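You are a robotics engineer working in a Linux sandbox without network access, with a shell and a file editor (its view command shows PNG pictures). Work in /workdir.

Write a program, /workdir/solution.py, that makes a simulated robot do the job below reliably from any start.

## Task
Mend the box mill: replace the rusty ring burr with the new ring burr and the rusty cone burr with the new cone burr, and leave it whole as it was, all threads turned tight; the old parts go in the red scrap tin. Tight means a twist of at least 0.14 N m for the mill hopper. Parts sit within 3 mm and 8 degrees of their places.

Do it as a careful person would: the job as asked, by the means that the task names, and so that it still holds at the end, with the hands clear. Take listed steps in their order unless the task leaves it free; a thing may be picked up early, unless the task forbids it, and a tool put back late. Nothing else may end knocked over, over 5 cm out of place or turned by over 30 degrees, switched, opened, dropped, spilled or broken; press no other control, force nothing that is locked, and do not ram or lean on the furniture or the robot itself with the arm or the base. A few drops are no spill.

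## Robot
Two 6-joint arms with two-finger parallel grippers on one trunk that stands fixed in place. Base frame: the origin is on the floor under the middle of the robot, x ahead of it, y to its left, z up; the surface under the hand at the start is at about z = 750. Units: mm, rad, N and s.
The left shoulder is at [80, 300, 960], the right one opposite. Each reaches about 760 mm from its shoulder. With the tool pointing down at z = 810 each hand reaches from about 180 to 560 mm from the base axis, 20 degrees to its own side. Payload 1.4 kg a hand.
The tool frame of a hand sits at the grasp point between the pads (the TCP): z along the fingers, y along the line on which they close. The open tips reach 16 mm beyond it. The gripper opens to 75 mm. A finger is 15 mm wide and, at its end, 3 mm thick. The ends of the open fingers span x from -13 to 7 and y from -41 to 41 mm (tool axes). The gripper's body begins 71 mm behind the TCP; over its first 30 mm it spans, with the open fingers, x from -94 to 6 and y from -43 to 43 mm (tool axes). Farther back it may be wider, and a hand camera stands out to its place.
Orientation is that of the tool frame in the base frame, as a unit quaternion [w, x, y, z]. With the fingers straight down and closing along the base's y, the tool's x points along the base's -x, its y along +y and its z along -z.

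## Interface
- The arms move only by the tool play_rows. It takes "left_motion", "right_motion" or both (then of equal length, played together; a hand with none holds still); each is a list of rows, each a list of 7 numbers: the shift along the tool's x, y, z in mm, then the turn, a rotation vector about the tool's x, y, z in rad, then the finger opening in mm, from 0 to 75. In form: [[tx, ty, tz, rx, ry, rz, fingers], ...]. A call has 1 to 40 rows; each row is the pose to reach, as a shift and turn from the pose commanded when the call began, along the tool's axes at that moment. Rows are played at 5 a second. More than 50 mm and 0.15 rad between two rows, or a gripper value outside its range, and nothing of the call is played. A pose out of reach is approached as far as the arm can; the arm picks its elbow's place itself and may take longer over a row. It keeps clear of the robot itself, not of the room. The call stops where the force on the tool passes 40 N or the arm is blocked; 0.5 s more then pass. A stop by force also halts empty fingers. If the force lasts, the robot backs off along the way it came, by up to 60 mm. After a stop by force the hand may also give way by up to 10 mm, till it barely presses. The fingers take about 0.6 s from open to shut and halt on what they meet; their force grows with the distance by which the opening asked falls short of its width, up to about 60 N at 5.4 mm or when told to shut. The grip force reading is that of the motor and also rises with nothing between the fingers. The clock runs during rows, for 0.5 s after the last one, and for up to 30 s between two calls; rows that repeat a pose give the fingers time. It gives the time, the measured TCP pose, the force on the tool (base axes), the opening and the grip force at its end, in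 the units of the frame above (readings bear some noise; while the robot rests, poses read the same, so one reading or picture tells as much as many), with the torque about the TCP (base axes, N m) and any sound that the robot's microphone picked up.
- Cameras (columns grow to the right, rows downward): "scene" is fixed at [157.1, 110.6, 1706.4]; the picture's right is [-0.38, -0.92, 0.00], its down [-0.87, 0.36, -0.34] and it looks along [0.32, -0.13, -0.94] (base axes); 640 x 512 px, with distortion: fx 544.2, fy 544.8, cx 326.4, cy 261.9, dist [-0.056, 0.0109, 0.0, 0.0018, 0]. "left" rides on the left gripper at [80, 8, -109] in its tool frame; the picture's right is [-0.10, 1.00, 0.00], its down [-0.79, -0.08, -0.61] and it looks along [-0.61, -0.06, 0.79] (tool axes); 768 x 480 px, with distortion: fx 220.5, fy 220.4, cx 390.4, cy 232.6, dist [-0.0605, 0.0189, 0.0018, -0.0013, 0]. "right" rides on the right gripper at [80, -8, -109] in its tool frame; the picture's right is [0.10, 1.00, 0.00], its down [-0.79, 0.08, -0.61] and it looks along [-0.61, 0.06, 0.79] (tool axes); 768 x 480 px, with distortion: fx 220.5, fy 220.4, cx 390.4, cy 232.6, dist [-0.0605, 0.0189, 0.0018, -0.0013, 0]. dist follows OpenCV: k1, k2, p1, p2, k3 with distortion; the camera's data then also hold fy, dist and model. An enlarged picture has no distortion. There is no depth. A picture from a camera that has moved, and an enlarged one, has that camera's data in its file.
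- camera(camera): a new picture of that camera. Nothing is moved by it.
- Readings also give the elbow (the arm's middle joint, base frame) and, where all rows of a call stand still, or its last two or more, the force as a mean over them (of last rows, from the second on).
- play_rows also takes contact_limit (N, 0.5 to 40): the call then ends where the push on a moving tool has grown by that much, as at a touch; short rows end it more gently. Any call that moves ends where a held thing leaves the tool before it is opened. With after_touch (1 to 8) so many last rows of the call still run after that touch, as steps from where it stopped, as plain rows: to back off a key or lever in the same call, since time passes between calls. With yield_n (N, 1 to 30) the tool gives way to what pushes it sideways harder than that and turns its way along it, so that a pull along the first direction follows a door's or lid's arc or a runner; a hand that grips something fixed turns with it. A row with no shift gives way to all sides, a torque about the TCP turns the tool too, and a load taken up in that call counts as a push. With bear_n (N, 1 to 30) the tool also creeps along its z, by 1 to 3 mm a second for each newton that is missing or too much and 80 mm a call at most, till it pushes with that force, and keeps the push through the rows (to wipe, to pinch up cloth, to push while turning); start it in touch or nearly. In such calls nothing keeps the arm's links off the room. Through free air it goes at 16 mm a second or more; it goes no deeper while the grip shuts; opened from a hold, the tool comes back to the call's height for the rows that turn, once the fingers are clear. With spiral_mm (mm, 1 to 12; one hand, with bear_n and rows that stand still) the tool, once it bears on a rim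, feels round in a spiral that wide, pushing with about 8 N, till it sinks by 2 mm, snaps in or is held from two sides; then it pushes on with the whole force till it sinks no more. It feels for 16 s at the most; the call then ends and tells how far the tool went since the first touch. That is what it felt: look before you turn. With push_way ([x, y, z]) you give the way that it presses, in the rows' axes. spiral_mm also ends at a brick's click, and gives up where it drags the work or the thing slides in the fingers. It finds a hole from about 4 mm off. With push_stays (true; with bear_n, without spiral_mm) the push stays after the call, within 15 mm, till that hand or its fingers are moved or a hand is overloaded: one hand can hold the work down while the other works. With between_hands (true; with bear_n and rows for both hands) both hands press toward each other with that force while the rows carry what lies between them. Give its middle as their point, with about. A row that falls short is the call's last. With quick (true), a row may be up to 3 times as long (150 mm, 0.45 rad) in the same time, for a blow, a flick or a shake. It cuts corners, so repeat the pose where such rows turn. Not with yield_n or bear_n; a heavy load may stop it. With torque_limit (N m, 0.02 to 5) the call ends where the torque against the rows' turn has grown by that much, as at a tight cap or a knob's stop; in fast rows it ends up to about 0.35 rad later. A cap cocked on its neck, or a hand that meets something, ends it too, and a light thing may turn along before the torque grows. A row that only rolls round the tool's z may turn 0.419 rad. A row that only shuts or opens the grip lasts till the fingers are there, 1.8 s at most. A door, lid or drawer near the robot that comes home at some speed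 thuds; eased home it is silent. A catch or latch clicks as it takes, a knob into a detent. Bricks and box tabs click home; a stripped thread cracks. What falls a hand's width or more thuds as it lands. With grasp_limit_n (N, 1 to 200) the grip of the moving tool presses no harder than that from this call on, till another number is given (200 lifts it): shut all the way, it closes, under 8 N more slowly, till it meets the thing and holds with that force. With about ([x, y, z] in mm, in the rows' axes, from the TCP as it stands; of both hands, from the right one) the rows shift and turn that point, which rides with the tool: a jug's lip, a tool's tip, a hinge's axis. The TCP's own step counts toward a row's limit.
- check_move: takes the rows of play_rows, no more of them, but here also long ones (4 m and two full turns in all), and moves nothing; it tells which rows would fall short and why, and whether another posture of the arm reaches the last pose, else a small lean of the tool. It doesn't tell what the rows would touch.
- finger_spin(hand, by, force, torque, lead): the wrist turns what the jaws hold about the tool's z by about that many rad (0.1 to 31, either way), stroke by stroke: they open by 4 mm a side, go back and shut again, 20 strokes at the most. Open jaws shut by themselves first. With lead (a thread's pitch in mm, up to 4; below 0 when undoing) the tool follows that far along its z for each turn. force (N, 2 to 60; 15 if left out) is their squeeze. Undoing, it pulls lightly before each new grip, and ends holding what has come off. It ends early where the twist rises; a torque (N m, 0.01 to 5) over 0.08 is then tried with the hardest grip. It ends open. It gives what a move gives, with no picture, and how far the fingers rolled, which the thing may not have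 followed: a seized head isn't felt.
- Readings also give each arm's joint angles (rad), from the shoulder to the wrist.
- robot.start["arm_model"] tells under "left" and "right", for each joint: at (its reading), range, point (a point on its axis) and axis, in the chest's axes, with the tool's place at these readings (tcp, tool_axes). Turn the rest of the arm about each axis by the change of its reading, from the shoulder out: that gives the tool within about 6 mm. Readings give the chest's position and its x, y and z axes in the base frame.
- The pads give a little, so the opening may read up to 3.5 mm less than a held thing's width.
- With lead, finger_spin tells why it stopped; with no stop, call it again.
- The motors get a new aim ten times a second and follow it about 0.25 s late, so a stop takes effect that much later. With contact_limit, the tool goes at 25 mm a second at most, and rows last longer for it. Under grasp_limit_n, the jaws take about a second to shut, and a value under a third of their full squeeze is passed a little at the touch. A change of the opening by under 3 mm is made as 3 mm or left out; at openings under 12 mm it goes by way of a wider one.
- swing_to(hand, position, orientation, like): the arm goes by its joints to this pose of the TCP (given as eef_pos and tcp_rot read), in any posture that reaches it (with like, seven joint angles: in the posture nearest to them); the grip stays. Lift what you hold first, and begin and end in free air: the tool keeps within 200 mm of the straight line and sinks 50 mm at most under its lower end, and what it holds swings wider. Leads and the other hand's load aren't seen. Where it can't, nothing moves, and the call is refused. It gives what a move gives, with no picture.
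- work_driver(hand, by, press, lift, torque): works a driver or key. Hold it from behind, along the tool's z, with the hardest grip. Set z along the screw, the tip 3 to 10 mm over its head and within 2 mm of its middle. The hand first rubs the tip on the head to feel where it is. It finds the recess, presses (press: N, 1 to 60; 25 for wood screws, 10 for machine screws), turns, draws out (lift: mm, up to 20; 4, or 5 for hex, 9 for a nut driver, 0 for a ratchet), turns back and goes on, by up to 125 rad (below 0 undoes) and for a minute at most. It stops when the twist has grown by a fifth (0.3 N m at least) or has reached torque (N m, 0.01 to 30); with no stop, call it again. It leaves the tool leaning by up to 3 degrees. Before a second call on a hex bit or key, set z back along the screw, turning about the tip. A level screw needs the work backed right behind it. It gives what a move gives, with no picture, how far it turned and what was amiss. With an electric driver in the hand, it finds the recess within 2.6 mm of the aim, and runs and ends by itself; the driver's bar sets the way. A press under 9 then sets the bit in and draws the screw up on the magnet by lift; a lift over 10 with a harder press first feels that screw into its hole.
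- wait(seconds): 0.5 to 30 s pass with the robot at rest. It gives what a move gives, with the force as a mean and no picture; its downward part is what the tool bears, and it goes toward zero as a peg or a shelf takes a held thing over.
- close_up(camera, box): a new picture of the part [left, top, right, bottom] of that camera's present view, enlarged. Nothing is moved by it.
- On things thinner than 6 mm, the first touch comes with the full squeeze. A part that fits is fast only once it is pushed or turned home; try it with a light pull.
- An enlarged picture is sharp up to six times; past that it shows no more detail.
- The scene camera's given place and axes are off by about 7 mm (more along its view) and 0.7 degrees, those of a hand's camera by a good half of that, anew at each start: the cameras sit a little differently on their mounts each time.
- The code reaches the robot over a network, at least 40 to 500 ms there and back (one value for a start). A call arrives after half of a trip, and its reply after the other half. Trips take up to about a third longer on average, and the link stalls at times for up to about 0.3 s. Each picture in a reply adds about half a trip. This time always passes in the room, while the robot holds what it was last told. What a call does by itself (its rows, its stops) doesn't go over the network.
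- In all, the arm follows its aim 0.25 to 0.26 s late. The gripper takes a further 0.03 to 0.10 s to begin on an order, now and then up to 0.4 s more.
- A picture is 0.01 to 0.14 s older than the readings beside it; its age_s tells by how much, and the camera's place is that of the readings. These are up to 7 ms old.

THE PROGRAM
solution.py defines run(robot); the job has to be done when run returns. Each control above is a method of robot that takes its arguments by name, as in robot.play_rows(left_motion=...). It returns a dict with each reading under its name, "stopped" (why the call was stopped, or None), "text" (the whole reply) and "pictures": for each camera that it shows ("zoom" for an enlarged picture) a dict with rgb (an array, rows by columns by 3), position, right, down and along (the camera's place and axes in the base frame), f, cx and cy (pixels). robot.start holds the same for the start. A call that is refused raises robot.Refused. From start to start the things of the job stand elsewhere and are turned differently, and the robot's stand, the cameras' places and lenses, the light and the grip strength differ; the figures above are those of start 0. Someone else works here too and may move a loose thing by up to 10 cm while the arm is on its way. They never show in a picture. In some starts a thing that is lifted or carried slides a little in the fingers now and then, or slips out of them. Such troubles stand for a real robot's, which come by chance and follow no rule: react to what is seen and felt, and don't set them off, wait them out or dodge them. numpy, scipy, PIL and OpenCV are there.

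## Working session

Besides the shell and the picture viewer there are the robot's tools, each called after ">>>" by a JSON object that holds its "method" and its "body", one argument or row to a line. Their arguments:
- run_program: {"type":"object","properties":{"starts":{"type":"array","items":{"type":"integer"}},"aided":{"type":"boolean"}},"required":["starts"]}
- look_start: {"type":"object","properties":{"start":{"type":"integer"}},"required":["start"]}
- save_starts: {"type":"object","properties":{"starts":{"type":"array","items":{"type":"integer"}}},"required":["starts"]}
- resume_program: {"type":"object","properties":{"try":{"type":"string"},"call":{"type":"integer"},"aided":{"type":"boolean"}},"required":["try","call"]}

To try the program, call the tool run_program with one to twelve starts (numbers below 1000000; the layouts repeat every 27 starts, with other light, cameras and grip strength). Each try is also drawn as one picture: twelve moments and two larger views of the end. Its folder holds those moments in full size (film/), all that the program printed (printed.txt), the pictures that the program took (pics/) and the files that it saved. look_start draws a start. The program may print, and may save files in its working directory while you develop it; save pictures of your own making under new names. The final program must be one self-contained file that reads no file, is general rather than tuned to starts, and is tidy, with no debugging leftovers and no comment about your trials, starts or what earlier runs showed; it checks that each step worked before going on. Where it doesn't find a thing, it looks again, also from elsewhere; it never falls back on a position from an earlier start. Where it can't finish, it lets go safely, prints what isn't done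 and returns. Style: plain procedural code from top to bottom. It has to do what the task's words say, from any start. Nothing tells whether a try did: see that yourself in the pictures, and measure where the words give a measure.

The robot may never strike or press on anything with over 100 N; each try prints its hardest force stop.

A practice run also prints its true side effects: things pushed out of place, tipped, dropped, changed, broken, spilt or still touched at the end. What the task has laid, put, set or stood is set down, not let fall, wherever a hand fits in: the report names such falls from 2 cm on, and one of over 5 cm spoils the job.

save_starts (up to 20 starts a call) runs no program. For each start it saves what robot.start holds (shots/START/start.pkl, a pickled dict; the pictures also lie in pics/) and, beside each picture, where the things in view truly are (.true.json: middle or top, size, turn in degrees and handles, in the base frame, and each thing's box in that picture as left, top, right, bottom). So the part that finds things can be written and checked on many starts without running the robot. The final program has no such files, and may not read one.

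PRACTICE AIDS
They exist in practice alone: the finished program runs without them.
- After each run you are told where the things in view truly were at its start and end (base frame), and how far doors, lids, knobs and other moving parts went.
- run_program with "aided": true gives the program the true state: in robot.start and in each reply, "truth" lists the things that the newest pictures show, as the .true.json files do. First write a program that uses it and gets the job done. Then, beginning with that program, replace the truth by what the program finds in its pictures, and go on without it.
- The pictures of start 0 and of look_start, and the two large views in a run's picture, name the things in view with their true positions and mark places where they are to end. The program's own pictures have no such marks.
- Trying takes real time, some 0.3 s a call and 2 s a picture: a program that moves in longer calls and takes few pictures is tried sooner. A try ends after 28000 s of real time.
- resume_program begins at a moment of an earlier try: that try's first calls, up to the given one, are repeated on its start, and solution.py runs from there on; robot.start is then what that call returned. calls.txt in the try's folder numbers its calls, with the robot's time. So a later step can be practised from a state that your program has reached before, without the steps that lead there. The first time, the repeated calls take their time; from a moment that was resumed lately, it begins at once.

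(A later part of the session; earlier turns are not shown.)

```bash
cd /workdir; cat src/a_head.py src/c_edges.py src/d_fit.py
```

```text
"""Mend the box mill: take it apart, change both burrs and build it up again.

Things are found by drawing models of their edges onto the hand cameras' pictures.  The same fits, from several
sides, tell by how much the arms' joints read wrong.  Each step of JOB measures its own result; if that is amiss,
it raises Trouble, whatever has gone missing is searched for, and the step is tried again.
Units are mm, rad and N.  A pose is a pair (rotation matrix, position).
"""
from contextlib import suppress

import cv2
import numpy as np
from scipy.spatial.transform import Rotation

X, Y, Z = np.eye(3)
DEG = np.pi / 180
IDENTITY = (np.eye(3), np.zeros(3))
TABLE = 750.0
SIDE = {'left': 1, 'right': -1}
S = {}  # the robot, its newest readings and all that has been measured


class Trouble(Exception):
    """A step did not work out."""


# ---------------------------------------------------------------- geometry

def unit(v):
    return v / (np.linalg.norm(v, axis=-1, keepdims=True) + 1e-12)


def norm(v):
    return float(np.linalg.norm(v))


def rot(v):
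    return cv2.Rodrigues(np.asarray(v, float))[0]


def rotvec(R):
    return Rotation.from_matrix(R).as_rotvec()


def wrap(angle, period=2 * np.pi):
    return (angle + period / 2) % period - period / 2


def heading(v):
    return float(np.arctan2(v[1], v[0]))


def level(angle):
    return np.array([np.cos(angle), np.sin(angle), 0.0])


def lean(pose):
    return float(np.arccos(np.clip(pose[0][2, 2], -1, 1)))


def chain(a, b):
    return a[0] @ b[0], a[0] @ b[1] + a[1]


def inverse(a):
    return a[0].T, -a[0].T @ a[1]


def apply(a, points):
    return np.asarray(points, float) @ a[0].T + a[1]


def shifted(a, v):
    return a[0], a[1] + v


def turned(a, R, pivot):
    return R @ a[0], pivot + R @ (a[1] - pivot)


def gap(a, b):
    """Shift and rotation vector that lead from pose a to pose b."""
    return np.r_[b[1] - a[1], rotvec(b[0] @ a[0].T)]


def nudged(a, step):
    return rot(step[3:]) @ a[0], a[1] + step[:3]


def line(a, b, mm=25.0, rad=0.1):
    step = gap(a, b)
    n = int(max(1, np.ceil(norm(step[:3]) / mm), np.ceil(norm(step[3:]) / rad)))
    return [nudged(a, step * i / n) for i in range(1, n + 1)]


# ---------------------------------------------------------------- convex solids

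def block(xs, ys, zs):
    return np.array([[xs[i], ys[j], z] for z in zs for i, j in ((0, 0), (1, 0), (1, 1), (0, 1))], float)


def drum(r0, z0, r1, z1, x=0.0):
    return np.array([1.02 * r * level(k * 30 * DEG) + [x, 0, z] for r, z in ((r0, z0), (r1, z1)) for k in range(12)])


def faces(lumps):
    """Fourteen planes for each lump; a lump's corners go round its bottom, then round its top."""
    solids = []
    for corners in lumps:
        low, high = np.split(corners, 2)
        normals = unit(np.cross(np.roll(low, -1, axis=0) - low, high - low))
        normals *= np.sign(((low - corners.mean(0)) * normals).sum(1))[:, None]
        planes = np.vstack([np.c_[normals, -(normals * low).sum(1)], [*-Z, low[0, 2]], [*Z, -high[0, 2]]])
        solids.append(np.resize(planes, (14, 4)))
    return np.array(solids)


def placed(solids, pose, margin=0.0):
    normals = solids[..., :3] @ pose[0].T
    return np.dstack([normals, solids[..., 3] - normals @ pose[1] - margin])


def distances(solids, points):
    """How far each point is from each solid, at least; below zero it is inside."""
    return (solids[..., :3] @ points.T + solids[..., 3:]).max(1)


def hidden(points, eye, solids):
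    """Which points the solids hide from the eye."""
    start = solids[..., :3] @ points.T + solids[..., 3:]
    rate = (solids[..., :3] @ eye + solids[..., 3])[..., None] - start + 1e-9
    t = -start / rate
    return (np.where(rate < 0, t, 0).max(1) < np.where(rate > 0, t, 1).min(1).clip(max=1)).any(0)


# ---------------------------------------------------------------- edge models

def segment(a, b, n):
    """Points along a straight edge, each with its tangent."""
    a, b = np.array(a, float), np.array(b, float)
    return np.c_[a + np.outer((np.arange(n) + 0.5) / n, b - a), np.tile(unit(b - a), (n, 1))]


def circle(r, z, n, x=0.0):
    a = 2 * np.pi * (np.arange(n) + 0.5) / n
    return np.c_[x + r * np.cos(a), r * np.sin(a), np.full(n, z), -np.sin(a), np.cos(a), np.zeros(n)]


def flanks(r0, z0, r1, z1, n, eye, x=0.0):
    """The two outlines of an upright cylinder or cone."""
    foot = x * X
    ratio = (r0 + (r1 - r0) * (eye[2] - z0) / (z1 - z0)) / (norm((eye - foot)[:2]) + 1e-9)
    if abs(ratio) > 0.97:
        return np.zeros((0, 6))
    ways = [level(heading(eye - foot) + s * np.arccos(ratio)) for s in (1, -1)]
    return np.vstack([segment(foot + r0 * u + z0 * Z, foot + r1 * u + z1 * Z, n) for u in ways])


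def fillet(r, z, radius, n, eye, x=0.0):
    """The outline of a cylinder's rounded top edge."""
    edge = circle(r - radius, z - radius, n, x)
    across = unit(np.cross(edge[:, 3:], eye - edge[:, :3]))
    across *= np.sign((across[:, :2] * (edge[:, :2] - [x, 0])).sum(1))[:, None]
    edge[:, :3] += radius * across
    return edge[across[:, 2] > 0]


def slab(length, width, low, high, radius, corner, eye):
    """The outline of a flat box with rounded edges."""
    edges = []
    for k in range(4):
        u, v = level(k * np.pi / 2), level((k + 1) * np.pi / 2)
        out, along = (width / 2, length / 2) if k % 2 else (length / 2, width / 2)
        near = eye @ u > out
        core = (out - radius) * u + (low + radius if near else high - radius) * Z
        edge = segment(core - (along - corner) * v, core + (along - corner) * v, 24)
        across = unit(np.cross(v, core - eye))
        edge[:, :3] += radius * across * np.sign(across @ (u - Z if near else u + Z))
        edges.append(edge)
    return np.vstack(edges)


def facing(edge, eye):
    """That side of a circle round the z axis which faces the eye."""
    return edge[((eye[:2] - edge[:, :2]) * edge[:, :2]).sum(1) > 0]


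def through(edge, eye, r, z):
    """The points that the eye sees through a round hole at height z."""
    crossing = edge[:, :3] + (eye - edge[:, :3]) * ((z - edge[:, 2]) / (eye[2] - edge[:, 2]))[:, None]
    return edge[np.hypot(crossing[:, 0], crossing[:, 1]) < r - 0.5]


def in_sight(edges, eye, solids):
    edges = np.vstack(edges)
    return edges[~hidden(edges[:, :3], eye, solids)]


# ---------------------------------------------------------------- the things' shapes

def ring_edges(eye):
    top, mouth, foot, throat = circle(20.75, 20, 60), circle(16.55, 20, 60), circle(20.75, 1.2, 30), circle(13.6, 0, 30)
    sides = flanks(20.75, 3, 20.75, 18, 5, eye)
    if eye[2] > 22:
        return np.vstack([top, mouth, facing(foot, eye), through(throat, eye, 16.55, 20), sides])
    if eye[2] < -2:
        return np.vstack([facing(top, eye), circle(19.6, 0, 60), circle(14.2, 0, 60), sides])
    return np.vstack([facing(top, eye), facing(foot, eye), sides])


def cone_edges(eye):
    top, foot = circle(7.85, 34, 40), circle(11.6, 0, 20)
    sides = [flanks(7.85, 20, 7.85, 33, 6, eye), flanks(12, 1, 8.7, 16, 6, eye)]
    if eye[2] > 36:
        return np.vstack([top, circle(3.33, 34, 20), facing(foot, eye), *sides])
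    if eye[2] < -2:
        return np.vstack([facing(top, eye), circle(11.6, 0, 40), circle(3.33, 0, 20), *sides])
    return np.vstack([facing(top, eye), facing(foot, eye), *sides])


def hopper_edges(eye):
    top, foot, sides = circle(29, 50, 60), circle(29, 0, 40), flanks(29, 3, 29, 47, 12, eye)
    if eye[2] > 52:
        hub = [circle(7.9, 50, 30), circle(3.6, 50, 16)]
        return np.vstack([top, circle(25.8, 50, 60), *hub, facing(foot, eye), sides])
    if eye[2] < -2:  # the hub counts even where the wall hides it, or an upright hopper would fit as well
        return np.vstack([facing(top, eye), circle(29, 0, 60), circle(25.8, 0, 60), circle(7.9, 42, 22), sides])
    return np.vstack([facing(top, eye), facing(foot, eye), sides])


CRANK_CORE = faces([drum(8.8, 1, 8.8, 17), block((0, 74), (-4.3, 4.3), (0.8, 3)), drum(9.3, 8, 9.3, 26, 67)])
MILL_CORE = faces([block((-49.3, 49.3), (-49.3, 49.3), (76.5, 78.2)), block((-46, 46), (-46, 46), (8, 74)),
                   drum(2.5, 86, 2.5, 149), drum(27.9, 85, 27.9, 134.7)])


def crank_edges(eye):
    foot = circle(9.9, 0, 24)
    edges = [fillet(9.9, 19.6, 2.4, 40, eye), flanks(9.9, 4, 9.9, 17, 10, eye),
             foot if eye[2] < 0 else facing(foot, eye),
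             fillet(10.85, 29.9, 5.1, 30, eye, 67), flanks(10.85, 13, 10.85, 24, 8, eye, 67)]
    for y in (4.85, -4.85):
        z = 0.4 if (eye[1] / y > 1) == (eye[2] > 2) else 3.4
        edges.append(segment([13, y, z], [57, y, z], 24))
    return in_sight(edges, eye, CRANK_CORE)


def mill_edges(eye):
    """The box; with the hopper while that is screwed down, else with the seat and the spindle,
    unless a lost part may hide them."""
    edges = [slab(102.1, 102.1, 75.05, 79.65, 1.5, 4, eye), slab(108, 108, 2.95, 13.05, 1.5, 7, eye)]
    if S['thread'] == 0:
        edges += [circle(29, 135, 60), circle(25.76, 135, 60), flanks(29, 88, 29, 132, 12, eye)]
        return in_sight(edges, eye, MILL_CORE)
    if S['unsure'] <= set(BIG):
        edges += [circle(25.3, 93.3, 60), circle(21.05, 93.3, 60)]
        edges += [flanks(2.97, 105, 2.97, 149, 14, eye), circle(1.8, 151.4, 8)]
    parts = [placed(model(name)['solids'], in_mill(S['poses'][name]), -0.7) for name in riders('mill')]
    return in_sight(edges, eye, np.vstack([MILL_CORE[:3], *parts]))


def tin_edges(eye):
    return slab(150, 120, 0, 28, 2.5, 16, eye)


def board_edges(eye):
    return slab(140, 90, 0, 16, 2.5, 5, eye)


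def finger_edges(width):
    pieces = (((3.5, 0, 15.9), (-6.4, 0, 15.9), 12), ((-8.7, 0, 14), (-37.4, 0, -28), 24),
              ((6.6, 2.25, 14), (6.45, 5.9, -6), 20), ((6.4, 7.1, -12), (6.8, 18.4, -40), 20))
    return np.vstack([segment([x0, s * (width / 2 + y0), z0], [x1, s * (width / 2 + y1), z1], n)
                      for s in (1, -1) for (x0, y0, z0), (x1, y1, z1), n in pieces])


def hand_solids(width):
    """The gripper's body and the fingers in the tool frame, a little oversize."""
    lumps = [block((-95, 8), (-75, 75), (-160, -68))]
    for s in (1, -1):
        slices = [block((back, 7.8), (s * (width / 2 - 0.6), s * (width / 2 + out)), [z])
                  for z, back, out in ((-71, -68, 33), (-9, -26, 7.8), (17, -8.5, 3))]
        lumps += [np.vstack(slices[:2]), np.vstack(slices[1:])]
    return faces(lumps)


def thing(edges, lumps, middle, **figures):
    return dict(edges=edges, solids=faces(lumps), corners=np.vstack(lumps), middle=np.array(middle, float), **figures)


# size: half the width of a close-up; sure: the least share of its edges that a picture must bear out.
# Big things: top is the half length, half width and height of what they carry parts on; period their symmetry.
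# Parts: home and mouth are the heights in the mill where the foot ends and where it has to find its way in;
# width and gape the jaws' opening with and round the part; holds the points of its axis that may be gripped
# (height, and depth beyond the TCP); tilts the ways in which it comes to rest.
MODELS = {
    'mill': thing(mill_edges, [block((-55, 55), (-55, 55), (0, 80)), drum(25.3, 80, 25.3, 93.3), drum(3, 93, 3, 151.4)],
                  (0, 0, 70), size=85, sure=0.58, top=(51, 51, 80), period=90),
    'tin': thing(tin_edges, [block((-75, 75), (-60, 60), (0, 4))]
                 + [block((s * 69, s * 75), (-60, 60), (0, 28)) for s in (1, -1)]
                 + [block((-75, 75), (s * 54, s * 60), (0, 28)) for s in (1, -1)],
                 (0, 0, 14), size=90, sure=0.68, top=(69, 54, 4), period=180),
    'board': thing(board_edges, [block((-70, 70), (-45, 45), (0, 16))],
                   (0, 0, 8), size=85, sure=0.6, top=(70, 45, 16), period=180),
    'ring': thing(ring_edges, [drum(20.75, 0, 20.75, 20)], (0, 0, 10), size=26, sure=0.45,
                  home=85, mouth=93.3, width=40.2, gape=62, holds=((17.5, 10), (13, 10)), tilts=(0, 90, 180)),
    'cone': thing(cone_edges, [drum(11.6, 0, 8.5, 18), drum(7.85, 18, 7.85, 34)], (0, 0, 17), size=22, sure=0.38,
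                  home=85, mouth=151.4, width=13.6, gape=36, holds=((30, 10), (27, 14.5)), tilts=(0, 96.3, 180)),
    'hopper': thing(hopper_edges, [drum(29, 0, 29, 50)], (0, 0, 25), size=42, sure=0.5,
                    home=89, mouth=111, width=55.8, gape=75, holds=((29, 10),), tilts=(0, 90, 180)),
    'crank': thing(crank_edges, [drum(9.9, 0, 9.9, 20), block((20, 75), (-5, 5), (0, 4)), drum(11, 4, 11, 30, 67)],
                   (30, 0, 10), size=50, sure=0.55,
                   home=141, mouth=151.4, width=18.3, gape=40, holds=((11.5, 10), (15.5, 10)), tilts=(0, 90))}
BIG = ('mill', 'tin', 'board')
THREAD, PITCH = 4 * np.pi, 2.0  # the hopper's thread: its length as an angle, and its rise in one turn


def model(name):
    return MODELS[name.split()[-1]]


# ---------------------------------------------------------------- fitting models to pictures

def contrast(rgb):
    """Brightness and warmth, evened out for the light; colour counts most, since glints have none."""
    img = cv2.GaussianBlur(rgb.astype(np.float32), (0, 0), 0.8)
    light = cv2.GaussianBlur(img.mean(2), (0, 0), 6)[..., None]
    return np.dstack([0.6 * img.mean(2), 1.5 * (img[..., 0] - img[..., 2])]) * (110 / (light + 30))


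def as_picture(data):
    """A picture with its camera's pose (columns right, down, along) and a copy for finding edges."""
    axes = np.array([data['right'], data['down'], data['along']], float).T
    pic = {key: data[key] for key in ('rgb', 'f', 'cx', 'cy')}
    pic.update(pose=(Rotation.from_matrix(axes).as_matrix(), np.array(data['position'], float)),
               fy=data.get('fy', data['f']), dist=data.get('dist'), img=contrast(data['rgb']))
    return pic


def project(pic, points):
    c = apply(inverse(pic['pose']), np.atleast_2d(points))
    x, y = (c[:, :2] / c[:, 2:].clip(min=1)).T
    if pic['dist'] is not None:
        k1, k2, p1, p2, k3 = pic['dist']
        r2 = (x * x + y * y).clip(max=6)
        g = 1 + k1 * r2 + k2 * r2 ** 2 + k3 * r2 ** 3
        x, y = x * g + 2 * p1 * x * y + p2 * (r2 + 2 * x * x), y * g + p1 * (r2 + 2 * y * y) + 2 * p2 * x * y
    return np.c_[pic['cx'] + pic['f'] * x, pic['cy'] + pic['fy'] * y]


def px_per_mm(pic, point):
    return pic['f'] / max(30.0, (point - pic['pose'][1]) @ pic['pose'][0][:, 2])


def seen(pic, points):
    """Which points lie within the picture and aren't hidden."""
    uv = project(pic, points)
    ok = ((uv > 4) & (uv < np.array(pic['rgb'].shape[1::-1]) - 5)).all(1)
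    return ok & ~hidden(points, pic['pose'][1], pic['blockers'])


def outline(pic, shape, pose):
    """The model's visible edge points, their pixels and the normals there."""
    edges = shape(apply(inverse(pose), pic['pose'][1]))
    edges = edges[seen(pic, apply(pose, edges[:, :3]))]
    points = apply(pose, edges[:, :3])
    uv = project(pic, points)
    along = unit(project(pic, points + 0.1 * edges[:, 3:] @ pose[0].T) - uv)
    return points, uv, np.c_[-along[:, 1], along[:, 0]]


def in_view(pic, shape, pose):
    """The share of a model's edges that this picture is able to show."""
    return seen(pic, apply(pose, shape(apply(inverse(pose), pic['pose'][1]))[:, :3])).mean()


def sample(img, uv):
    uv = uv.astype(np.float32)
    return cv2.remap(img, uv[..., 0], uv[..., 1], cv2.INTER_LINEAR, borderMode=cv2.BORDER_REPLICATE)


def nearest_edges(pic, uv, normals, width, window):
    """For each point, the way along its normal to the likeliest edge, and how clear that edge is."""
    reach = int(max(2.5 * width, window)) + 3
    steps = np.arange(-reach, reach + 1.0)
    rays = uv[:, None] + normals[:, None] * steps[:, None]
    along = np.c_[-normals[:, 1], normals[:, 0]][:, None]
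    profile = sum(sample(pic['img'], rays + k * along) for k in (-4, -2, 0, 2, 4)) / 5
    slope = np.linalg.norm(profile[:, 2:] - profile[:, :-2], axis=2) / 2
    left, mid, right = slope[:, :-2], slope[:, 1:-1], slope[:, 2:]
    peaks = ((mid > left) & (mid >= right)) * mid
    k = (peaks * np.exp(-0.5 * (steps[2:-2] / width) ** 2)).argmax(1)
    i = np.arange(len(k))
    a, b, c = left[i, k], mid[i, k], right[i, k]
    way = steps[2:-2][k] + (0.5 * (a - c) / np.minimum(a - 2 * b + c, -1e-6)).clip(-0.5, 0.5)
    return way, np.sqrt(peaks[i, k] / (mid.max(1) + 1e-3)) * b ** 2 / (b ** 2 + 9)


def stiffness(shift, turn, axes=np.eye(3)):
    """Inverse covariance of a pose with these spreads: mm along the base's axes, degrees about the given ones."""
    out = np.zeros((6, 6))
    out[:3, :3] = np.eye(3) / np.square(shift)
    out[3:, 3:] = axes / np.square(np.array(turn) * DEG) @ axes.T
    return out


def fit(pics, shape, guess, spreads, widths):
    """Draw the model onto the pictures' edges, looking ever less widely for them.
    Gives the share of the model's visible edges that the pictures bear out, and the pose."""
    pose, prior = guess, stiffness(*spreads, guess[0])
    for width in widths:
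        found = []
        for pic in pics:
            points, uv, normals = outline(pic, shape, pose)
            if len(points) < 5:
                continue
            scale = px_per_mm(pic, points.mean(0))
            spread = max(1.3, width * scale)
            push = np.array([((project(pic, points + 0.01 * e) - uv) * normals).sum(1) for e in (X, Y, Z)]).T * 100
            way, weight = nearest_edges(pic, uv, normals, spread, 2.5 * scale)
            found.append((np.c_[push, np.cross(points - pose[1], push)] / spread, way / spread, weight))
        if not found:
            return 0.0, guess
        rows, ways, weights = map(np.concatenate, zip(*found))
        step, pull = np.zeros(6), prior @ gap(pose, guess)
        for _ in range(5):
            miss = 2.5 * (ways - rows @ step)
            trusted = rows.T * weights / (1 + miss ** 2)
            step = np.linalg.solve(trusted @ rows + prior, trusted @ ways + pull)
        pose = nudged(pose, step)
    return float((weights / (1 + (miss / 2) ** 4)).sum() / max(len(miss), 30)), pose


def all_round(pic, shape, pose):
    """The share of the model's edges that the picture bears out, among those of the direction where it is least."""
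    points, uv, normals = outline(pic, shape, pose)
    if len(points) < 10:
        return 0.0
    scale = px_per_mm(pic, pose[1])
    spread = max(1.3, 0.2 * scale)
    way, weight = nearest_edges(pic, uv, normals, spread, 2.5 * scale)
    crowd = np.exp(-((uv[:, None] - uv) ** 2).sum(2) / (2 * scale) ** 2).sum(1)
    lengths = np.array([normals @ level(k * np.pi / 8)[:2] for k in range(8)]) ** 8 / crowd
    return float((lengths @ (weight / (1 + (1.25 * way / spread) ** 4)) / (lengths.sum(1) + 1e-6)).min())


def slopes(img, scale):
    small = cv2.resize(img, None, fx=scale, fy=scale, interpolation=cv2.INTER_AREA)
    return cv2.Sobel(small, -1, 1, 0) / 8, cv2.Sobel(small, -1, 0, 1) / 8


def speckle(pic, points, grain, blur):
    """How much the picture's edges run in all directions about these points, seen in pixels of so many mm."""
    scale = min(1.0, 1 / (grain * px_per_mm(pic, points.mean(0))))
    gx, gy = slopes(pic['img'], scale)
    weight = 1 / (np.sqrt((gx ** 2 + gy ** 2).sum(2)) + 8) ** 2
    a, b, c = (cv2.GaussianBlur((u * v).sum(2) * weight, (0, 0), blur) for u, v in ((gx, gx), (gx, gy), (gy, gy)))
    least = ((a + c) / 2 - np.hypot((a - c) / 2, b)).clip(min=0)
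    return sample(np.sqrt(least), project(pic, points)[None] * scale)[0]


def edge_maps(img, scale, border):
    """For twelve directions, how much each pixel of the shrunken picture looks like such an edge."""
    gx, gy = slopes(img, scale)
    full = np.sqrt((gx ** 2 + gy ** 2).sum(2))
    maps = []
    for k in range(12):
        part = np.linalg.norm(gx * np.cos(k * 15 * DEG) + gy * np.sin(k * 15 * DEG), axis=2)
        score = (part / (full + 1e-3)) ** 6 * full / (full + 6)
        maps.append(np.pad(cv2.GaussianBlur(score.astype(np.float32), (0, 0), 0.7), border))
    return maps


def seek(pics, shape, poses, reach, grain, plane=np.eye(3)):
    """Slide each pose by up to reach along the plane's first two axes; gives (score, pose), the best first."""
    middle = np.mean([pose[1] for pose in poses], axis=0)
    steps = np.linspace(-reach, reach, 2 * int(reach / grain) + 3)
    shifts = np.dstack(np.meshgrid(steps, steps)).reshape(-1, 2) @ plane[:, :2].T
    votes, counts = np.zeros((len(poses), len(shifts))), np.zeros(len(poses))
    for pic in pics:
        scale = min(1.0, 1 / (grain * px_per_mm(pic, middle)))
        r = int(1.5 * reach * px_per_mm(pic, middle) * scale) + 2
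        maps = edge_maps(pic['img'], scale, r + 1)
        for i, pose in enumerate(poses):
            points, uv, normals = outline(pic, shape, pose)
            if len(points) < 5:
                continue
            total = np.zeros((2 * r + 1, 2 * r + 1), np.float32)
            kinds = np.rint(np.arctan2(normals[:, 1], normals[:, 0]) / (15 * DEG)).astype(int) % 12
            for (u, v), k in zip(np.rint((uv + 0.5) * scale + 0.5).astype(int), kinds):
                total += maps[k][v:v + 2 * r + 1, u:u + 2 * r + 1]
            moved = (project(pic, points.mean(0) + shifts) - project(pic, points.mean(0))) * scale
            votes[i] += sample(total, moved[None] + r)[0] * (abs(moved).max(1) <= r)
            counts[i] += len(points)
    scores = votes.max(1) / counts.clip(min=max(30, 0.5 * counts.max()))
    return [(scores[i], shifted(poses[i], shifts[votes[i].argmax()])) for i in np.argsort(-scores)]


def best(results):
    return max(results, key=lambda result: result[0])


def preferring(results):
    """The first of these (score, pose), unless another is clearly better."""
    return best(results) if best(results)[0] > results[0][0] + 0.05 else results[0]


def match(pic, shape, guesses, reach, grain, spreads, plane=np.eye(3)):
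    """The best fit among the guesses, each slid by up to reach: score and pose."""
    widths = grain * np.array([2, 2, 1.4, 1, 0.7, 0.4, 0.3, 0.3])
    likeliest = seek([pic], shape, guesses, reach, grain, plane)[:5]
    return best(fit([pic], shape, pose, spreads, widths) for _, pose in likeliest)
```

```bash
cd /workdir; cat src/e_state.py src/f_room.py src/g_see.py
```

```text
# ---------------------------------------------------------------- where things are

def middle(name, pose=None):
    return apply(pose or S['poses'][name], model(name)['middle'])


def holder(name):
    return next((hand for hand, (held, _) in S['held'].items() if held == name), None)


def outside(name, point):
    """How far the point is beyond the top of a big thing, seen from above."""
    return (abs(apply(inverse(S['poses'][name]), point)[:2]) - model(name)['top'][:2]).max()


def riders(name):
    """The parts that lie on or in this thing."""
    if name not in BIG or name not in S['poses']:
        return []
    return [part for part, pose in S['poses'].items()
            if part not in BIG and not holder(part) and outside(name, pose[1]) < 0]


def in_mill(pose):
    return chain(inverse(S['poses']['mill']), pose)


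def on_spindle(pose):
    foot = in_mill(pose)[1]
    return norm(foot[:2]) < 30 and 80 < foot[2] < 155


def over_mill(pose):
    return outside('mill', pose[1]) < 30 and pose[1][2] > TABLE + 80


def note(name, pose):
    """Take down where a thing has been seen; what lies on it or in it has gone along."""
    if name in BIG and name in S['poses']:
        old = S['poses'][name]
        turn = heading(pose[0][:, 0]) - heading(old[0][:, 0])
        pose = pose[0] @ rot((wrap(turn, model(name)['period'] * DEG) - turn) * Z), pose[1]
        for part in riders(name):
            S['poses'][part] = chain(pose, chain(inverse(old), S['poses'][part]))
    S['poses'][name] = pose
    S['unsure'].discard(name)


def solids_about(skip=(), margin=0.0):
    """The solids of all things at rest whose places are known."""
    return [placed(model(name)['solids'], pose, margin) for name, pose in S['poses'].items()
            if name not in skip and not holder(name) and (name in BIG or name not in S['unsure'])]


def levelled(pose):
    return rot(heading(pose[0][:, 0]) * Z), pose[1] * [1, 1, 0] + TABLE * Z


def resting(name, R, point):
    """The part turned by R, with its middle over the point and its lowest corner at that height."""
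    return R, point - R @ model(name)['middle'] * [1, 1, 0] - (model(name)['corners'] @ R[2]).min() * Z


def either_way_up(name, pose):
    """The pose; and its opposite, for the parts that look much the same upside down but don't fit that way."""
    if name not in ('new ring', 'hopper'):
        return [pose]
    ways = [pose, turned(pose, rot(np.pi * pose[0][:, 0]), middle(name, pose))]
    return [min(ways, key=lean)] if on_spindle((pose[0], middle(name, pose))) else ways
# ---------------------------------------------------------------- keeping clear

BODY = faces([block((-200, 178), (-478, 478), (815, 858))]
             + [drum(50, 850, 50, 1100) + [60, 300 * side, 0] for side in SIDE.values()])
TABLE_TOP = faces([block((-2000, 2000), (-2000, 2000), (0, TABLE))])
HOVER = 40  # the hand waits this far over its goal while it looks
ALOFT = 167  # with its foot at this height over the mill's, a part clears the spindle


def hand_balls(width):
    """The hand as balls (x, y, z, radius) in the tool frame; all but the fingertips have a margin."""
    balls = [(x, y, z, 17) for x in (-84, -57, -31, -4) for y in (-32, -11, 11, 32) for z in (-82, -94)]
    balls += [(-44, 0, -125, 36), (-44, 0, -160, 36)]
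    balls += [(10, 0, -135, 12), (35, 0, -130, 12), (60, 0, -125, 12), (88, 0, -119, 27)]  # the camera on its bracket
    for z, back, thick in ((14.5, -7.5, 3), (12.5, -9.7, 3), (9, -12, 3.6), (4, -15.5, 4.6), (-2, -19.6, 6),
                           (-10, -25, 8), (-20, -32, 12), (-33, -43, 18), (-48, -62, 24), (-62, -88, 28)):
        front = 5.5 if z > 14 else 7
        for x in np.linspace(back + thick / 2, front - thick / 2, 5):
            balls += [(x, s * (width + thick) / 2, z, thick / 2) for s in (1, -1)]
    return np.array(balls, float)


def load_balls(name, grip):
    points = apply(grip, np.vstack([model(name)['corners'], np.zeros(3)]))
    return np.c_[points, np.zeros(len(points))]


def arm_balls(hand, pose, balls):
    """The balls of the hand in this pose, with those of forearm and wrist, in the base frame."""
    (_, elbow, fore, wrist), R = linkage(hand, joints_for(hand, pose))
    arm = np.vstack([np.linspace(elbow, fore, 6), wrist, wrist + 55 * R[:, 0]])
    return np.vstack([np.c_[apply(pose, balls[:, :3]), balls[:, 3]], np.c_[arm, np.full(len(arm), 44)]])


def fence(points, margin, slope=0.0):
    """A solid round these points, wider by the margin, and by the slope with height."""
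    ways = np.array([level(k * np.pi / 7) for k in range(14)])
    return np.c_[ways - slope * Z, slope * TABLE - margin - (ways @ np.transpose(points)).max(1)][None]


def obstacles(hand, skip=()):
    """The solids that this arm must keep out of; the first is the known room, which it must keep in."""
    other, = set(SIDE) - {hand}
    known = [S['poses'][name][1] for name in (*BIG, *skip) if name in S['poses']]
    known += [shoulder + 160 * level(swing) for shoulder in SHOULDER.values() for swing in (-0.7, 0, 0.7, np.pi)]
    room = fence(known, 140 + 25 * S['attempt'], 0.3)
    idle = arm_balls(other, parked(other) if other == S['busy'] else tool(other), hand_balls(75))
    extent = np.c_[(idle[:, :3] - idle[:, 3:]).min(0), (idle[:, :3] + idle[:, 3:]).max(0)]
    return np.vstack([room, TABLE_TOP, BODY, faces([block(*extent)]), *solids_about(skip)])


def clearances(hand, pose, balls, solids):
    balls = arm_balls(hand, pose, balls)
    away = distances(solids, balls[:, :3])
    away[0] *= -1
    return (away - balls[:, 3]).min(1)


def crowding(hand, pose, balls, solids):
    """How near the arm comes to things in this pose: zero in the open, infinite at a touch."""
    room = clearances(hand, pose, balls, solids)
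    return (4 / room - 0.08).clip(min=0).sum() if room.min() > 1 else np.inf


def raised(hand, pose, height):
    """The pose lifted toward this height, and drawn in or out as far as the arm needs for that."""
    outward = level(bearing(hand, pose[1]))
    steps = np.array([up * Z + out * outward for up in np.linspace(0, max(height - pose[1][2], 0), 8)
                      for out in range(-250, 110, 10)])
    poses = shifted(pose, steps)
    cost = abs(steps @ outward) - 3 * steps[:, 2] + 10 * strain(hand, poses).clip(max=100)
    cost -= 3000 * slack(joints_for(hand, poses)).clip(max=0.06)
    return shifted(pose, steps[cost.argmin()])


def route(hand, start, goal, height):
    """Up, across by the joints and down; a corner is given twice, or the arm would cut it."""
    first, last = raised(hand, start, height), raised(hand, goal, height)
    a, b = (joints_for(hand, pose) + S['offsets'][hand] for pose in (first, last))
    fine = [forward(hand, q) for q in np.linspace(a, b, 21)]
    steps = np.array([gap(*pair) for pair in zip(fine, fine[1:])]) / np.repeat([40, 0.13], 3)
    n = int(20 * np.linalg.norm(steps.reshape(-1, 3), axis=1).max()) + 1
    return line(start, first, 30) + [forward(hand, q) for q in np.linspace(a, b, n + 1)] + line(last, goal, 30)


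def lookout(hand, swing=0.0, tilt=0.35):
    return pointing(swing, tilt), SHOULDER[hand] + 40 * Z + 290 * level(swing)


def parked(hand):
    return lookout(hand, 0.5 * SIDE[hand])


def travel(hand, goal):
    """Take the tool to the goal by the lowest way that keeps clear; the other arm first gets out of the way."""
    if S['busy'] != hand:
        travel(S['busy'], parked(S['busy']))
        S['busy'] = hand
    start, solids = tool(hand), obstacles(hand)
    if norm(gap(start, goal) / np.repeat([5, 0.03], 3)) < 1:
        return
    if np.isnan([joints_for(hand, start), joints_for(hand, goal)]).any():
        raise Trouble('a pose is out of reach')
    balls = np.vstack([hand_balls(opening(hand)), hand_balls(max(S['fingers'][hand], opening(hand)))]
                      + [load_balls(*S['held'][hand]) for _ in S['held'].keys() & {hand}])
    ends = np.minimum(*(clearances(hand, pose, balls, solids) for pose in (start, goal)))
    for margin in (30, 14, 6, 1):
        for rise in range(0, 260, 25):
            poses = route(hand, start, goal, max(start[1][2], goal[1][2]) + rise)
            fine = (pose for a, b in zip([start] + poses, poses) for pose in line(a, b, 15, 0.07))
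            if all(slack(joints_for(hand, pose)) > min(slack(joints(hand)) - 0.03, 0)
                   and (clearances(hand, pose, balls, solids) > np.minimum(ends - 2, margin)).all() for pose in fine):
                dbg('travel', hand, goal[1], 'rise', rise, 'margin', margin, 'rows', len(poses))
                follow(hand, poses)
                return
    raise Trouble('the %s arm finds no clear way' % hand)


def look_at(hand, point, away, yaw=0.0, tilt=0.2):
    """Go where the camera has a free view of the point: the fingers aim at it, as near to this attitude as may be."""
    ahead, solids = bearing(hand, point), obstacles(hand)
    yaw += 0.15 * S['attempt'] * (-1) ** S['attempt']  # each new attempt looks from elsewhere
    balls = np.vstack([hand_balls(75)] + [load_balls(*S['held'][hand]) for _ in S['held'].keys() & {hand}])
    screens = [placed(BODY, IDENTITY, -12)] + [s for s in solids_about() if distances(s, point[None]).min() > 20]
    views = []
    for tip in np.arange(-50, 55, 5) * DEG:
        for turn in (0, -0.4, 0.4, -0.8, 0.8, -1.3, 1.3):
            R = rot(-tip * level(ahead + np.pi / 2)) @ pointing(ahead + yaw + turn, tilt)
            for more in (0, 30, 60, 100):
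                pose = R, point - (away + more) * R[:, 2]
                views.append((6 * tip ** 2 + 2 * turn ** 2 + more / 60 + strain(hand, pose), pose))
    for cost, pose in sorted(views, key=lambda view: view[0]):
        if cost < np.inf and clearances(hand, pose, balls, solids).min() > 20:
            if not hidden(point[None], chain(pose, S['mount'][hand])[1], np.vstack(screens))[0]:
                if hand not in S['held']:
                    S['fingers'][hand] = 75.0
                travel(hand, pose)
                return
    raise Trouble('the %s hand has no view of a place' % hand)


# ---------------------------------------------------------------- looking

def mounted(hand, pic, skip):
    """Give the picture its camera's true pose, and note all that blocks its view but the things to skip."""
    here = tool(hand)
    blockers = [placed(hand_solids(opening(hand)), here), placed(BODY, IDENTITY, -15), *solids_about(skip, -2)]
    if hand in S['held'] and S['held'][hand][0] not in skip:
        name, grip = S['held'][hand]
        blockers.append(placed(model(name)['solids'], chain(here, grip), 1))
    return dict(pic, pose=chain(here, S['mount'][hand]), blockers=np.vstack(blockers))


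def close_up(hand, point, half, skip=()):
    """An enlarged picture that takes in half a width of so many mm round the point."""
    view = mounted(hand, S['views'][hand], skip)
    rows, columns = view['rgb'].shape[:2]
    slant = unit(point - view['pose'][1]) @ view['pose'][0][:, 2]
    half_height = np.clip(half * px_per_mm(view, point) / max(slant, 0.5), rows / 12, rows / 2)
    reach = half_height * np.array([columns / rows, 1])
    centre = np.clip(project(view, point)[0], reach, [columns, rows] - reach)
    box = [int(round(v)) for v in (*(centre - reach), *(centre + reach))]
    for _ in range(3):
        pic = as_picture(act('close_up', camera=hand, box=box)['pictures']['zoom'])
        eye = reading(hand, 'eef_pos') + forward(hand, joints(hand))[0] @ S['stated eye'][hand]
        if norm(pic['pose'][1] - eye) < 1.5:
            break
        act('wait', seconds=0.5)  # the arm had not yet come to rest
    return mounted(hand, pic, skip)


def measure_mount(hand):
    """Find the camera's true place on the hand from its view of the open fingers."""
    pic = close_up(hand, tool(hand)[1], 40)
    pic.update(pose=S['mount'][hand], blockers=np.zeros((0, 14, 4)))
    edges, axes = finger_edges(opening(hand)), pic['pose'][0]
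    guesses = [shifted(IDENTITY, depth * axes[:, 2]) for depth in range(-16, 17, 2)]
    score, pose = match(pic, lambda eye: edges, guesses, 14, 0.5, (4, 0.3), axes)
    dbg('mount', hand, score, pose[1])
    if score > S['mount score'][hand]:
        S['mount'][hand], S['mount score'][hand] = chain(inverse(pose), S['mount'][hand]), score


def variants(name, pose, rise, turns):
    """The pose and its like: higher, lower, and turned by these rotation vectors, given in degrees."""
    return [turned(shifted(pose, k * rise * Z), rot(turn * DEG), middle(name, pose))
            for k in (-1, 0, 1) for turn in turns]


def measure_roughly(hand, name, pose):
    """A big thing's score and pose, where the arm's own pose may be some degrees off."""
    edges = model(name)['edges']
    pic = close_up(hand, middle(name, pose), model(name)['size'] + 35, [name] + riders(name))
    guesses = variants(name, pose, 14, [yaw * Z for yaw in range(-10, 11, 5)])
    firsts = [match(pic, edges, guesses, 38, grain, (30, 5))[1] for grain in (1.5, 3)]
    turns = [3 * (yaw * Z + tip) for yaw in (-1, 0, 1) for tip in (0, X, -X, Y, -Y)]
    score, found = best(match(pic, edges, variants(name, first, 8, turns), 12, 1.5, (30, 5)) for first in firsts)
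    score *= min(1, in_view(pic, edges, found) / 0.6)
    dbg_fit('rough', name, pic, score, pose, found)
    return score, found


def match_big(pic, name, pose, reach):
    """A big thing's score and pose.  Seen from near, its outline changes as it shifts, so a wide search
    also sets out from places round about."""
    def from_places(places, slide, grain):
        guesses = [guess for place in places for guess in variants(name, levelled(place), 5, [-4 * Z, 0 * Z, 4 * Z])]
        return match(pic, model(name)['edges'], guesses, slide, grain, (4, (0.6, 0.6, 3)))

    results = [from_places([pose], reach, 1)]
    if reach > 10:
        places = [shifted(pose, 2 / 3 * reach * (x * X + y * Y)) for x in (-1, 0, 1) for y in (-1, 0, 1)]
        results.append(from_places([from_places(places, 0.4 * reach, 2)[1]], 6, 1))
    return best(results)


def measure(hand, name, pose, reach):
    """A thing's score and pose in a close-up of where it is thought to be."""
    shape = model(name)
    pic = close_up(hand, middle(name, pose), shape['size'] + reach / 2, [name] + riders(name))
    if name in BIG:
        score, found = match_big(pic, name, pose, reach)
    else:
        spreads = (4, 4, 2), (4, 4, 5 if name == 'crank' else 1e-3)
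        score, found = preferring([match(pic, shape['edges'], variants(name, way, 3, [0 * Z]), reach, 0.7, spreads)
                                   for way in either_way_up(name, pose)])
        score *= min(1, in_view(pic, shape['edges'], found) / 0.5)
    dbg_fit('measure', name, pic, score, pose, found)
    return score, found


def sight(hand, name, reach):
    """Make sure that a thing is where it is thought to be, and take its pose anew."""
    score, pose = measure(hand, name, S['poses'][name], reach)
    if score < model(name)['sure']:
        S['unsure'].add(name)
        raise Trouble('the %s is not where it was' % name)
    note(name, pose)


def see_held(hand):
    """Measure how the part sits in the fingers; it may have slid or swung."""
    name, grip = S['held'][hand]
    shape, pose = model(name), chain(tool(hand), grip)
    pic = close_up(hand, middle(name, pose), shape['size'] + 8, [name])
    closing, pads = tool(hand)[0][:, 1], apply(tool(hand), 8 * Z)
    slid = [shifted(turned(pose, rot(swing * DEG * closing), pads), -sunk * Z)
            for swing in range(-24, 25, 8) for sunk in (0, 4, 8)]
    spreads, axes = (2, (3, 3, 3 if name == 'crank' else 1e-3)), pic['pose'][0]
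    fits = [match(pic, shape['edges'], [way], 4, 0.6, spreads, axes) for way in either_way_up(name, pose)]
    score, found = preferring(fits + [match(pic, shape['edges'], slid, 6, 0.6, spreads, axes)])
    dbg_fit('held', name, pic, score, pose, found)
    if score > shape['sure'] - 0.05:
        S['held'][hand], S['poses'][name] = (name, chain(inverse(tool(hand)), found)), found


# ---------------------------------------------------------------- finding the big things

GRID = np.dstack([*np.mgrid[40:760:4, -720:720:4], np.full((180, 360), TABLE)])
LOOKOUTS = (('left', 0, 0.35), ('right', 0, 0.35), ('right', -0.7, 0), ('right', 0.7, 0.35), ('left', -0.7, 0.35),
            ('left', 0.7, 0), ('left', -0.5, 0), ('right', 0.5, 0), ('right', -0.4, 0.35), ('left', 0.4, 0.35))


def likeness(pic, name):
    """How much each point of the table looks like the red tin or the pale board; for the mill, what is in view."""
    points = (GRID + 15 * Z).reshape(-1, 3)
    shown = seen(pic, points).reshape(180, 360)
    rgb = sample(pic['rgb'].astype(np.float32), project(pic, points).reshape(180, 360, 2)) + 1
    (r, g, b), light = np.moveaxis(rgb, 2, 0) / rgb.sum(2), rgb.sum(2) / np.median(rgb.sum(2)[shown])
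    red = (r - g - 1.5 * (g - b) - 0.05) / 0.15
    pale = np.minimum(2 * g - r - b + 0.03, g - b - 0.04) / 0.04 * (light - 0.7).clip(0, 0.4) / 0.4
    return shown * {'tin': red, 'board': pale, 'mill': np.ones_like(r)}[name].clip(0, 1)


def apart(results, name, distance, count):
    """The first so many of these (score, pose) that differ from each other."""
    kept = []
    for score, pose in results:
        if all(norm(middle(name, pose) - middle(name, other)) > distance or pose[0][:, 2] @ other[0][:, 2] < 0.9
               for _, other in kept):
            kept.append((score, pose))
        if len(kept) == count:
            break
    return kept


def spot(hand, wide, name):
    """Look for a big thing in a wide picture, and make sure of it in a close-up."""
    shape, colour, eye = model(name), likeness(wide, name), wide['pose'][1]
    likely = cv2.dilate(cv2.blur(colour, (17, 17)), np.ones((19, 19))) > 0.35
    likely &= (np.linalg.norm(GRID[..., :2], axis=2) < 730) & (np.linalg.norm((GRID - eye)[..., :2], axis=2) < 480)
    guesses = [(rot(yaw * DEG * Z), tile) for tile in GRID[9::18, 9::18][likely[9::18, 9::18]]
               for yaw in range(0, shape['period'], 10)]
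    if not guesses:
        return
    fits = []
    for _, guess in apart(seek([wide], shape['edges'], guesses, 45, 2.5), name, 40, 6):
        ray = guess[1] - eye
        nearby = [turned(shifted(guess, depth * ray), rot(yaw * DEG * Z), guess[1] + depth * ray)
                  for yaw in (-5, 0, 5) for depth in (-0.08, 0, 0.08)]
        score, pose = match(wide, shape['edges'], nearby, 15, 2, (30, (3, 3, 6)))
        tint = colour[np.linalg.norm(GRID - guess[1], axis=2) < 40].sum() / 314
        dbg('  spot', name, score, tint, pose[1], lean(pose) / DEG)
        if score > 0.5 and tint > 0.35 and in_view(wide, shape['edges'], pose) > 0.5:
            fits.append((score, pose))
    for _, guess in sorted(fits, key=lambda result: -result[0])[:2]:
        score, pose = measure_roughly(hand, name, guess)
        standing = lean(pose) < 10 * DEG and abs(pose[1][2] - TABLE) < 45
        if score > shape['sure'] + 0.05 and standing and in_view(wide, shape['edges'], pose) > 0.6:
            R, foot = turned(pose, rot(np.cross(pose[0][:, 2], Z) / 2), eye)  # half of its lean is put down to the arm
            note(name, levelled((R, eye + (foot - eye) * (eye[2] - TABLE) / (eye[2] - foot[2]))))
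            return


def survey():
    """Look round until the mill, the tin and the board are all found: from here if one was lost, then from on high."""
    stations = [(hand, lookout(hand, swing, tilt)) for hand, swing, tilt in LOOKOUTS]
    for hand, station in [(S['busy'], tool(S['busy']))] * bool(S['poses']) + stations:
        if S['unsure'] & set(BIG):
            travel(hand, station)
            at_rest = [name for name in S['poses'] if not holder(name)]
            wide = mounted(hand, as_picture(act('camera', camera=hand)['pictures'][hand]), at_rest)
            for name in BIG:
                if name in S['unsure']:
                    spot(hand, wide, name)
    for name in S['unsure'] & set(BIG):
        raise Trouble('the %s is nowhere to be seen' % name)


def nearest_hand(point, hands):
    return min(hands, key=lambda hand: span(hand, point))


def inspect(name):
    """Go and have a good look at a big thing."""
    hand = nearest_hand(middle(name), S['calibrated'])
    look_at(hand, middle(name), 160)
    score, pose = measure_roughly(hand, name, levelled(S['poses'][name]))
    if score < model(name)['sure']:
        S['unsure'].add(name)
        raise Trouble('the %s is not where it was' % name)
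    note(name, levelled(pose))


# ---------------------------------------------------------------- calibrating the arms

def solve_offsets(hand, sightings, start):
    """The joints' offsets and the thing's pose that best explain some sightings of it, and the worst miss.
    A sighting holds the joint readings and the camera's pose in the thing's frame."""
    offsets, pose = np.zeros(6), start
    prior = 1 / np.square([0.8 * DEG, 1.5 * DEG, 1.5 * DEG, 3 * DEG, 2 * DEG, 3 * DEG, 30, 30, 1.5, 10 * DEG])
    for _ in range(5):
        normal, pull, misses = np.diag(prior), -prior * np.r_[offsets, gap(start, pose)[[0, 1, 2, 5]]], []
        for q, camera in sightings:
            seen_at, here = chain(chain(pose, camera), inverse(S['mount'][hand])), forward(hand, q + offsets)
            by_joints = [gap(here, forward(hand, q + offsets + 1e-5 * e)) / 1e-5 for e in np.eye(6)]
            by_thing = [*np.eye(6)[:3], np.r_[np.cross(Z, seen_at[1] - pose[1]), Z]]
            rows, weight = np.vstack([by_joints, -np.array(by_thing)]), stiffness(1.4, 0.25)
            misses.append(gap(here, seen_at))
            normal, pull = normal + rows @ weight @ rows.T, pull + rows @ weight @ misses[-1]
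        step = np.linalg.solve(normal, pull)
        offsets, pose = offsets + step[:6], nudged(pose, np.r_[step[6:9], 0, 0, step[9]])
    return offsets, pose, max(norm(miss[:3]) for miss in misses)


def calibrate(hand, name):
    """The joints read some degrees wrong: learn by how much from four views of a big thing."""
    sightings = []
    for yaw, tilt in ((0, 0.1), (-1, 0.4), (0, 0.6), (1, 0.2)):
        look_at(hand, middle(name), 150, yaw, tilt)
        if S['mount score'][hand] < 0.72:
            measure_mount(hand)
        score, pose = measure_roughly(hand, name, S['poses'][name])
        if score > model(name)['sure']:
            sightings.append((joints(hand), chain(inverse(pose), chain(tool(hand), S['mount'][hand]))))
            S['offsets'][hand], pose, miss = solve_offsets(hand, sightings, S['poses'][name])
            note(name, levelled(pose))
            dbg('offsets', hand, S['offsets'][hand] / DEG, 'miss', miss, pose[1])
        elif not sightings:
            break
    if len(sightings) < 3 or miss > 5 or S['mount score'][hand] < 0.55:
        S['offsets'][hand] = np.zeros(6)
        S['unsure'].add(name)
        raise Trouble('the views of the %s do not agree' % name)
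    S['calibrated'].append(hand)


# ---------------------------------------------------------------- finding the parts

def attitudes(name, tilts, step):
    """The part tilted by each of these angles, in all directions that look different; the crank tilts sideways."""
    axis, differs = (X, lambda tilt: True) if name == 'crank' else (Y, lambda tilt: tilt % 180)
    return [rot(yaw * DEG * Z) @ rot(tilt * DEG * axis)
            for tilt in tilts for yaw in range(0, 360, step if differs(tilt) else 360)]


def rests(name, point):
    """The poses in which a part may have come to rest about this point: flat, or leaning on something near."""
    beyond = {big: outside(big, point) for big in BIG}
    turns = attitudes(name, model(name)['tilts'], 20)
    if name == 'crank':  # upside down it rests on hub and knob, a little aslant
        turns = attitudes(name, (0, 90, -90), 9) + [R @ rot(8 * DEG * Y) for R in attitudes(name, (180,), 9)]
    floors = [model(big)['top'][2] for big in BIG if beyond[big] < 15] + [0] * bool(min(beyond.values()) > -15)
    if beyond['mill'] < 0:
        floors += (135, 143, 150) if name == 'crank' else (88, 96, 104)
    ways = [(floor, R) for floor in floors for R in turns]
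    if name != 'crank' and distances(np.vstack(solids_about([name])), point[None] + (min(floors) + 10) * Z).min() < 35:
        ways += [(min(floors) + 8 * (beyond['mill'] < 0), R) for R in attitudes(name, (20, 40, 65, 115, 140), 30)]
    return [resting(name, R, point + floor * Z) for floor, R in ways]


def fallen_back(name):
    """The poses of a part that has dropped down the spindle."""
    return [chain(S['poses']['mill'], (R, (model(name)['home'] + rise) * Z))
            for R in attitudes(name, (0,), 4) for rise in (0, 4, 8)]


def eye_catchers(pics, centre):
    """The points of the table within a hand's length of the centre over which all the pictures show something small."""
    points = GRID[np.linalg.norm((GRID - centre)[..., :2], axis=2) < 180]
    floors = points + np.outer([80 * (outside('mill', point) < 0) for point in points], Z)
    values = np.zeros(len(points))
    for rise in (10, 22, 34):
        shown = np.array([seen(pic, floors + rise * Z) for pic in pics])
        logs = np.log([speckle(pic, floors + rise * Z, 1, 7) + 0.01 for pic in pics])
        values = np.maximum(values, np.exp((logs * shown).sum(0) / shown.sum(0).clip(min=1)) * np.sqrt(shown.mean(0)))
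    places = []
    while len(places) < 20 and values.max() > 0.15:
        places.append(points[values.argmax()])
        values[np.linalg.norm(points - places[-1], axis=1) < 25] = 0
    return places


def candidates(name, pics, centre):
    """Where these pictures most likely show the part: (score, pose), the best first."""
    edges, size = model(name)['edges'], model(name)['size']
    groups = [(rests(name, place), 0.85 * size, (3, 8), 0) for place in eye_catchers(pics, centre)]
    if over_mill(S['poses'][name]):
        groups.append((fallen_back(name), 3, (1.5, 2), 0.15))
    results = []
    for guesses, reach, spreads, favour in groups:
        for _, guess in apart(seek(pics, edges, guesses, reach, size / 21), name, 8, 4):
            _, pose = fit(pics, edges, guess, spreads, size / 21 * np.array([1.7, 1.7, 1.2, 1.2, 0.8, 0.8]))
            shown = np.array([in_view(pic, edges, pose) for pic in pics])
            scores = [all_round(pic, edges, fit([pic], edges, pose, (1, 1), (0.8, 0.5, 0.3, 0.3))[1]) for pic in pics]
            results.append((favour + (scores * (shown / 0.7).clip(max=1)) @ shown / max(shown.sum(), 1), pose))
    dbg('  candidates', name, *[np.r_[score, middle(name, pose), lean(pose) / DEG] for score, pose in apart(sorted(results, key=lambda result: -result[0]), name, 8, 4)])
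    return apart(sorted(results, key=lambda result: -result[0]), name, 8, 4)


def scrutinize(hand, name, guess):
    """Go near, and see how surely this is the part; rusty burrs are told from new ones by their mottled skin."""
    shape = model(name)
    look_at(hand, middle(name, guess), 80)
    _, pose = measure(hand, name, guess, 10)
    pic = close_up(hand, middle(name, pose), shape['size'] + 4, [name])
    skin = apply(pose, (0.7 * shape['corners'] + 0.3 * shape['corners'][:, None]).reshape(-1, 3))
    skin = skin[seen(pic, skin)]
    if not len(skin) or in_view(pic, shape['edges'], pose) < 0.4:
        return 0.0, pose
    mottled = np.median(speckle(pic, skin, 1 / 3, 2))
    dbg('  scrutiny', name, all_round(pic, shape['edges'], pose), 'mottled', mottled, middle(name, pose), lean(pose) / DEG)
    if name.startswith('new' if mottled > 0.135 else 'rusty'):
        return 0.0, pose
    return all_round(pic, shape['edges'], pose), pose


def search(name):
    """Look for a part from three sides: on the mill if it was lost there, round where it was last, then farther off."""
    for big in BIG:
        if outside(big, S['poses'][name][1]) < 60:
            inspect(big)
    last = S['poses'][name][1]
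    places = [last * [1, 1, 0] + (TABLE + 20) * Z + out * level(k * np.pi / 2)
              for k, out in enumerate((0, 0, 170, 170, 170, 170))]
    if over_mill(S['poses'][name]):
        places.insert(0, apply(S['poses']['mill'], 110 * Z))
    for k, place in enumerate(places):
        hand, pics, results = nearest_hand(place, S['calibrated']), [], [(0.7, None)]
        if not 150 < span(hand, place) < 700:
            continue
        for yaw in (0.4, -1.2, 1.2) if k % 2 else (-0.8, 0.8, 0):
            look_at(hand, place, 150, yaw, 0.25)
            pics.append(close_up(hand, place, 150, [name]))
        for likely, guess in candidates(name, pics, place):
            if likely > max(0.25, best(results)[0] - 0.75):
                with suppress(Trouble):
                    proof, pose = scrutinize(hand, name, guess)
                    results.append((likely + proof if proof > 0.2 else 0, pose))
        if best(results)[1]:
            note(name, best(results)[1])
            return
    raise Trouble('the %s is nowhere to be seen' % name)
```

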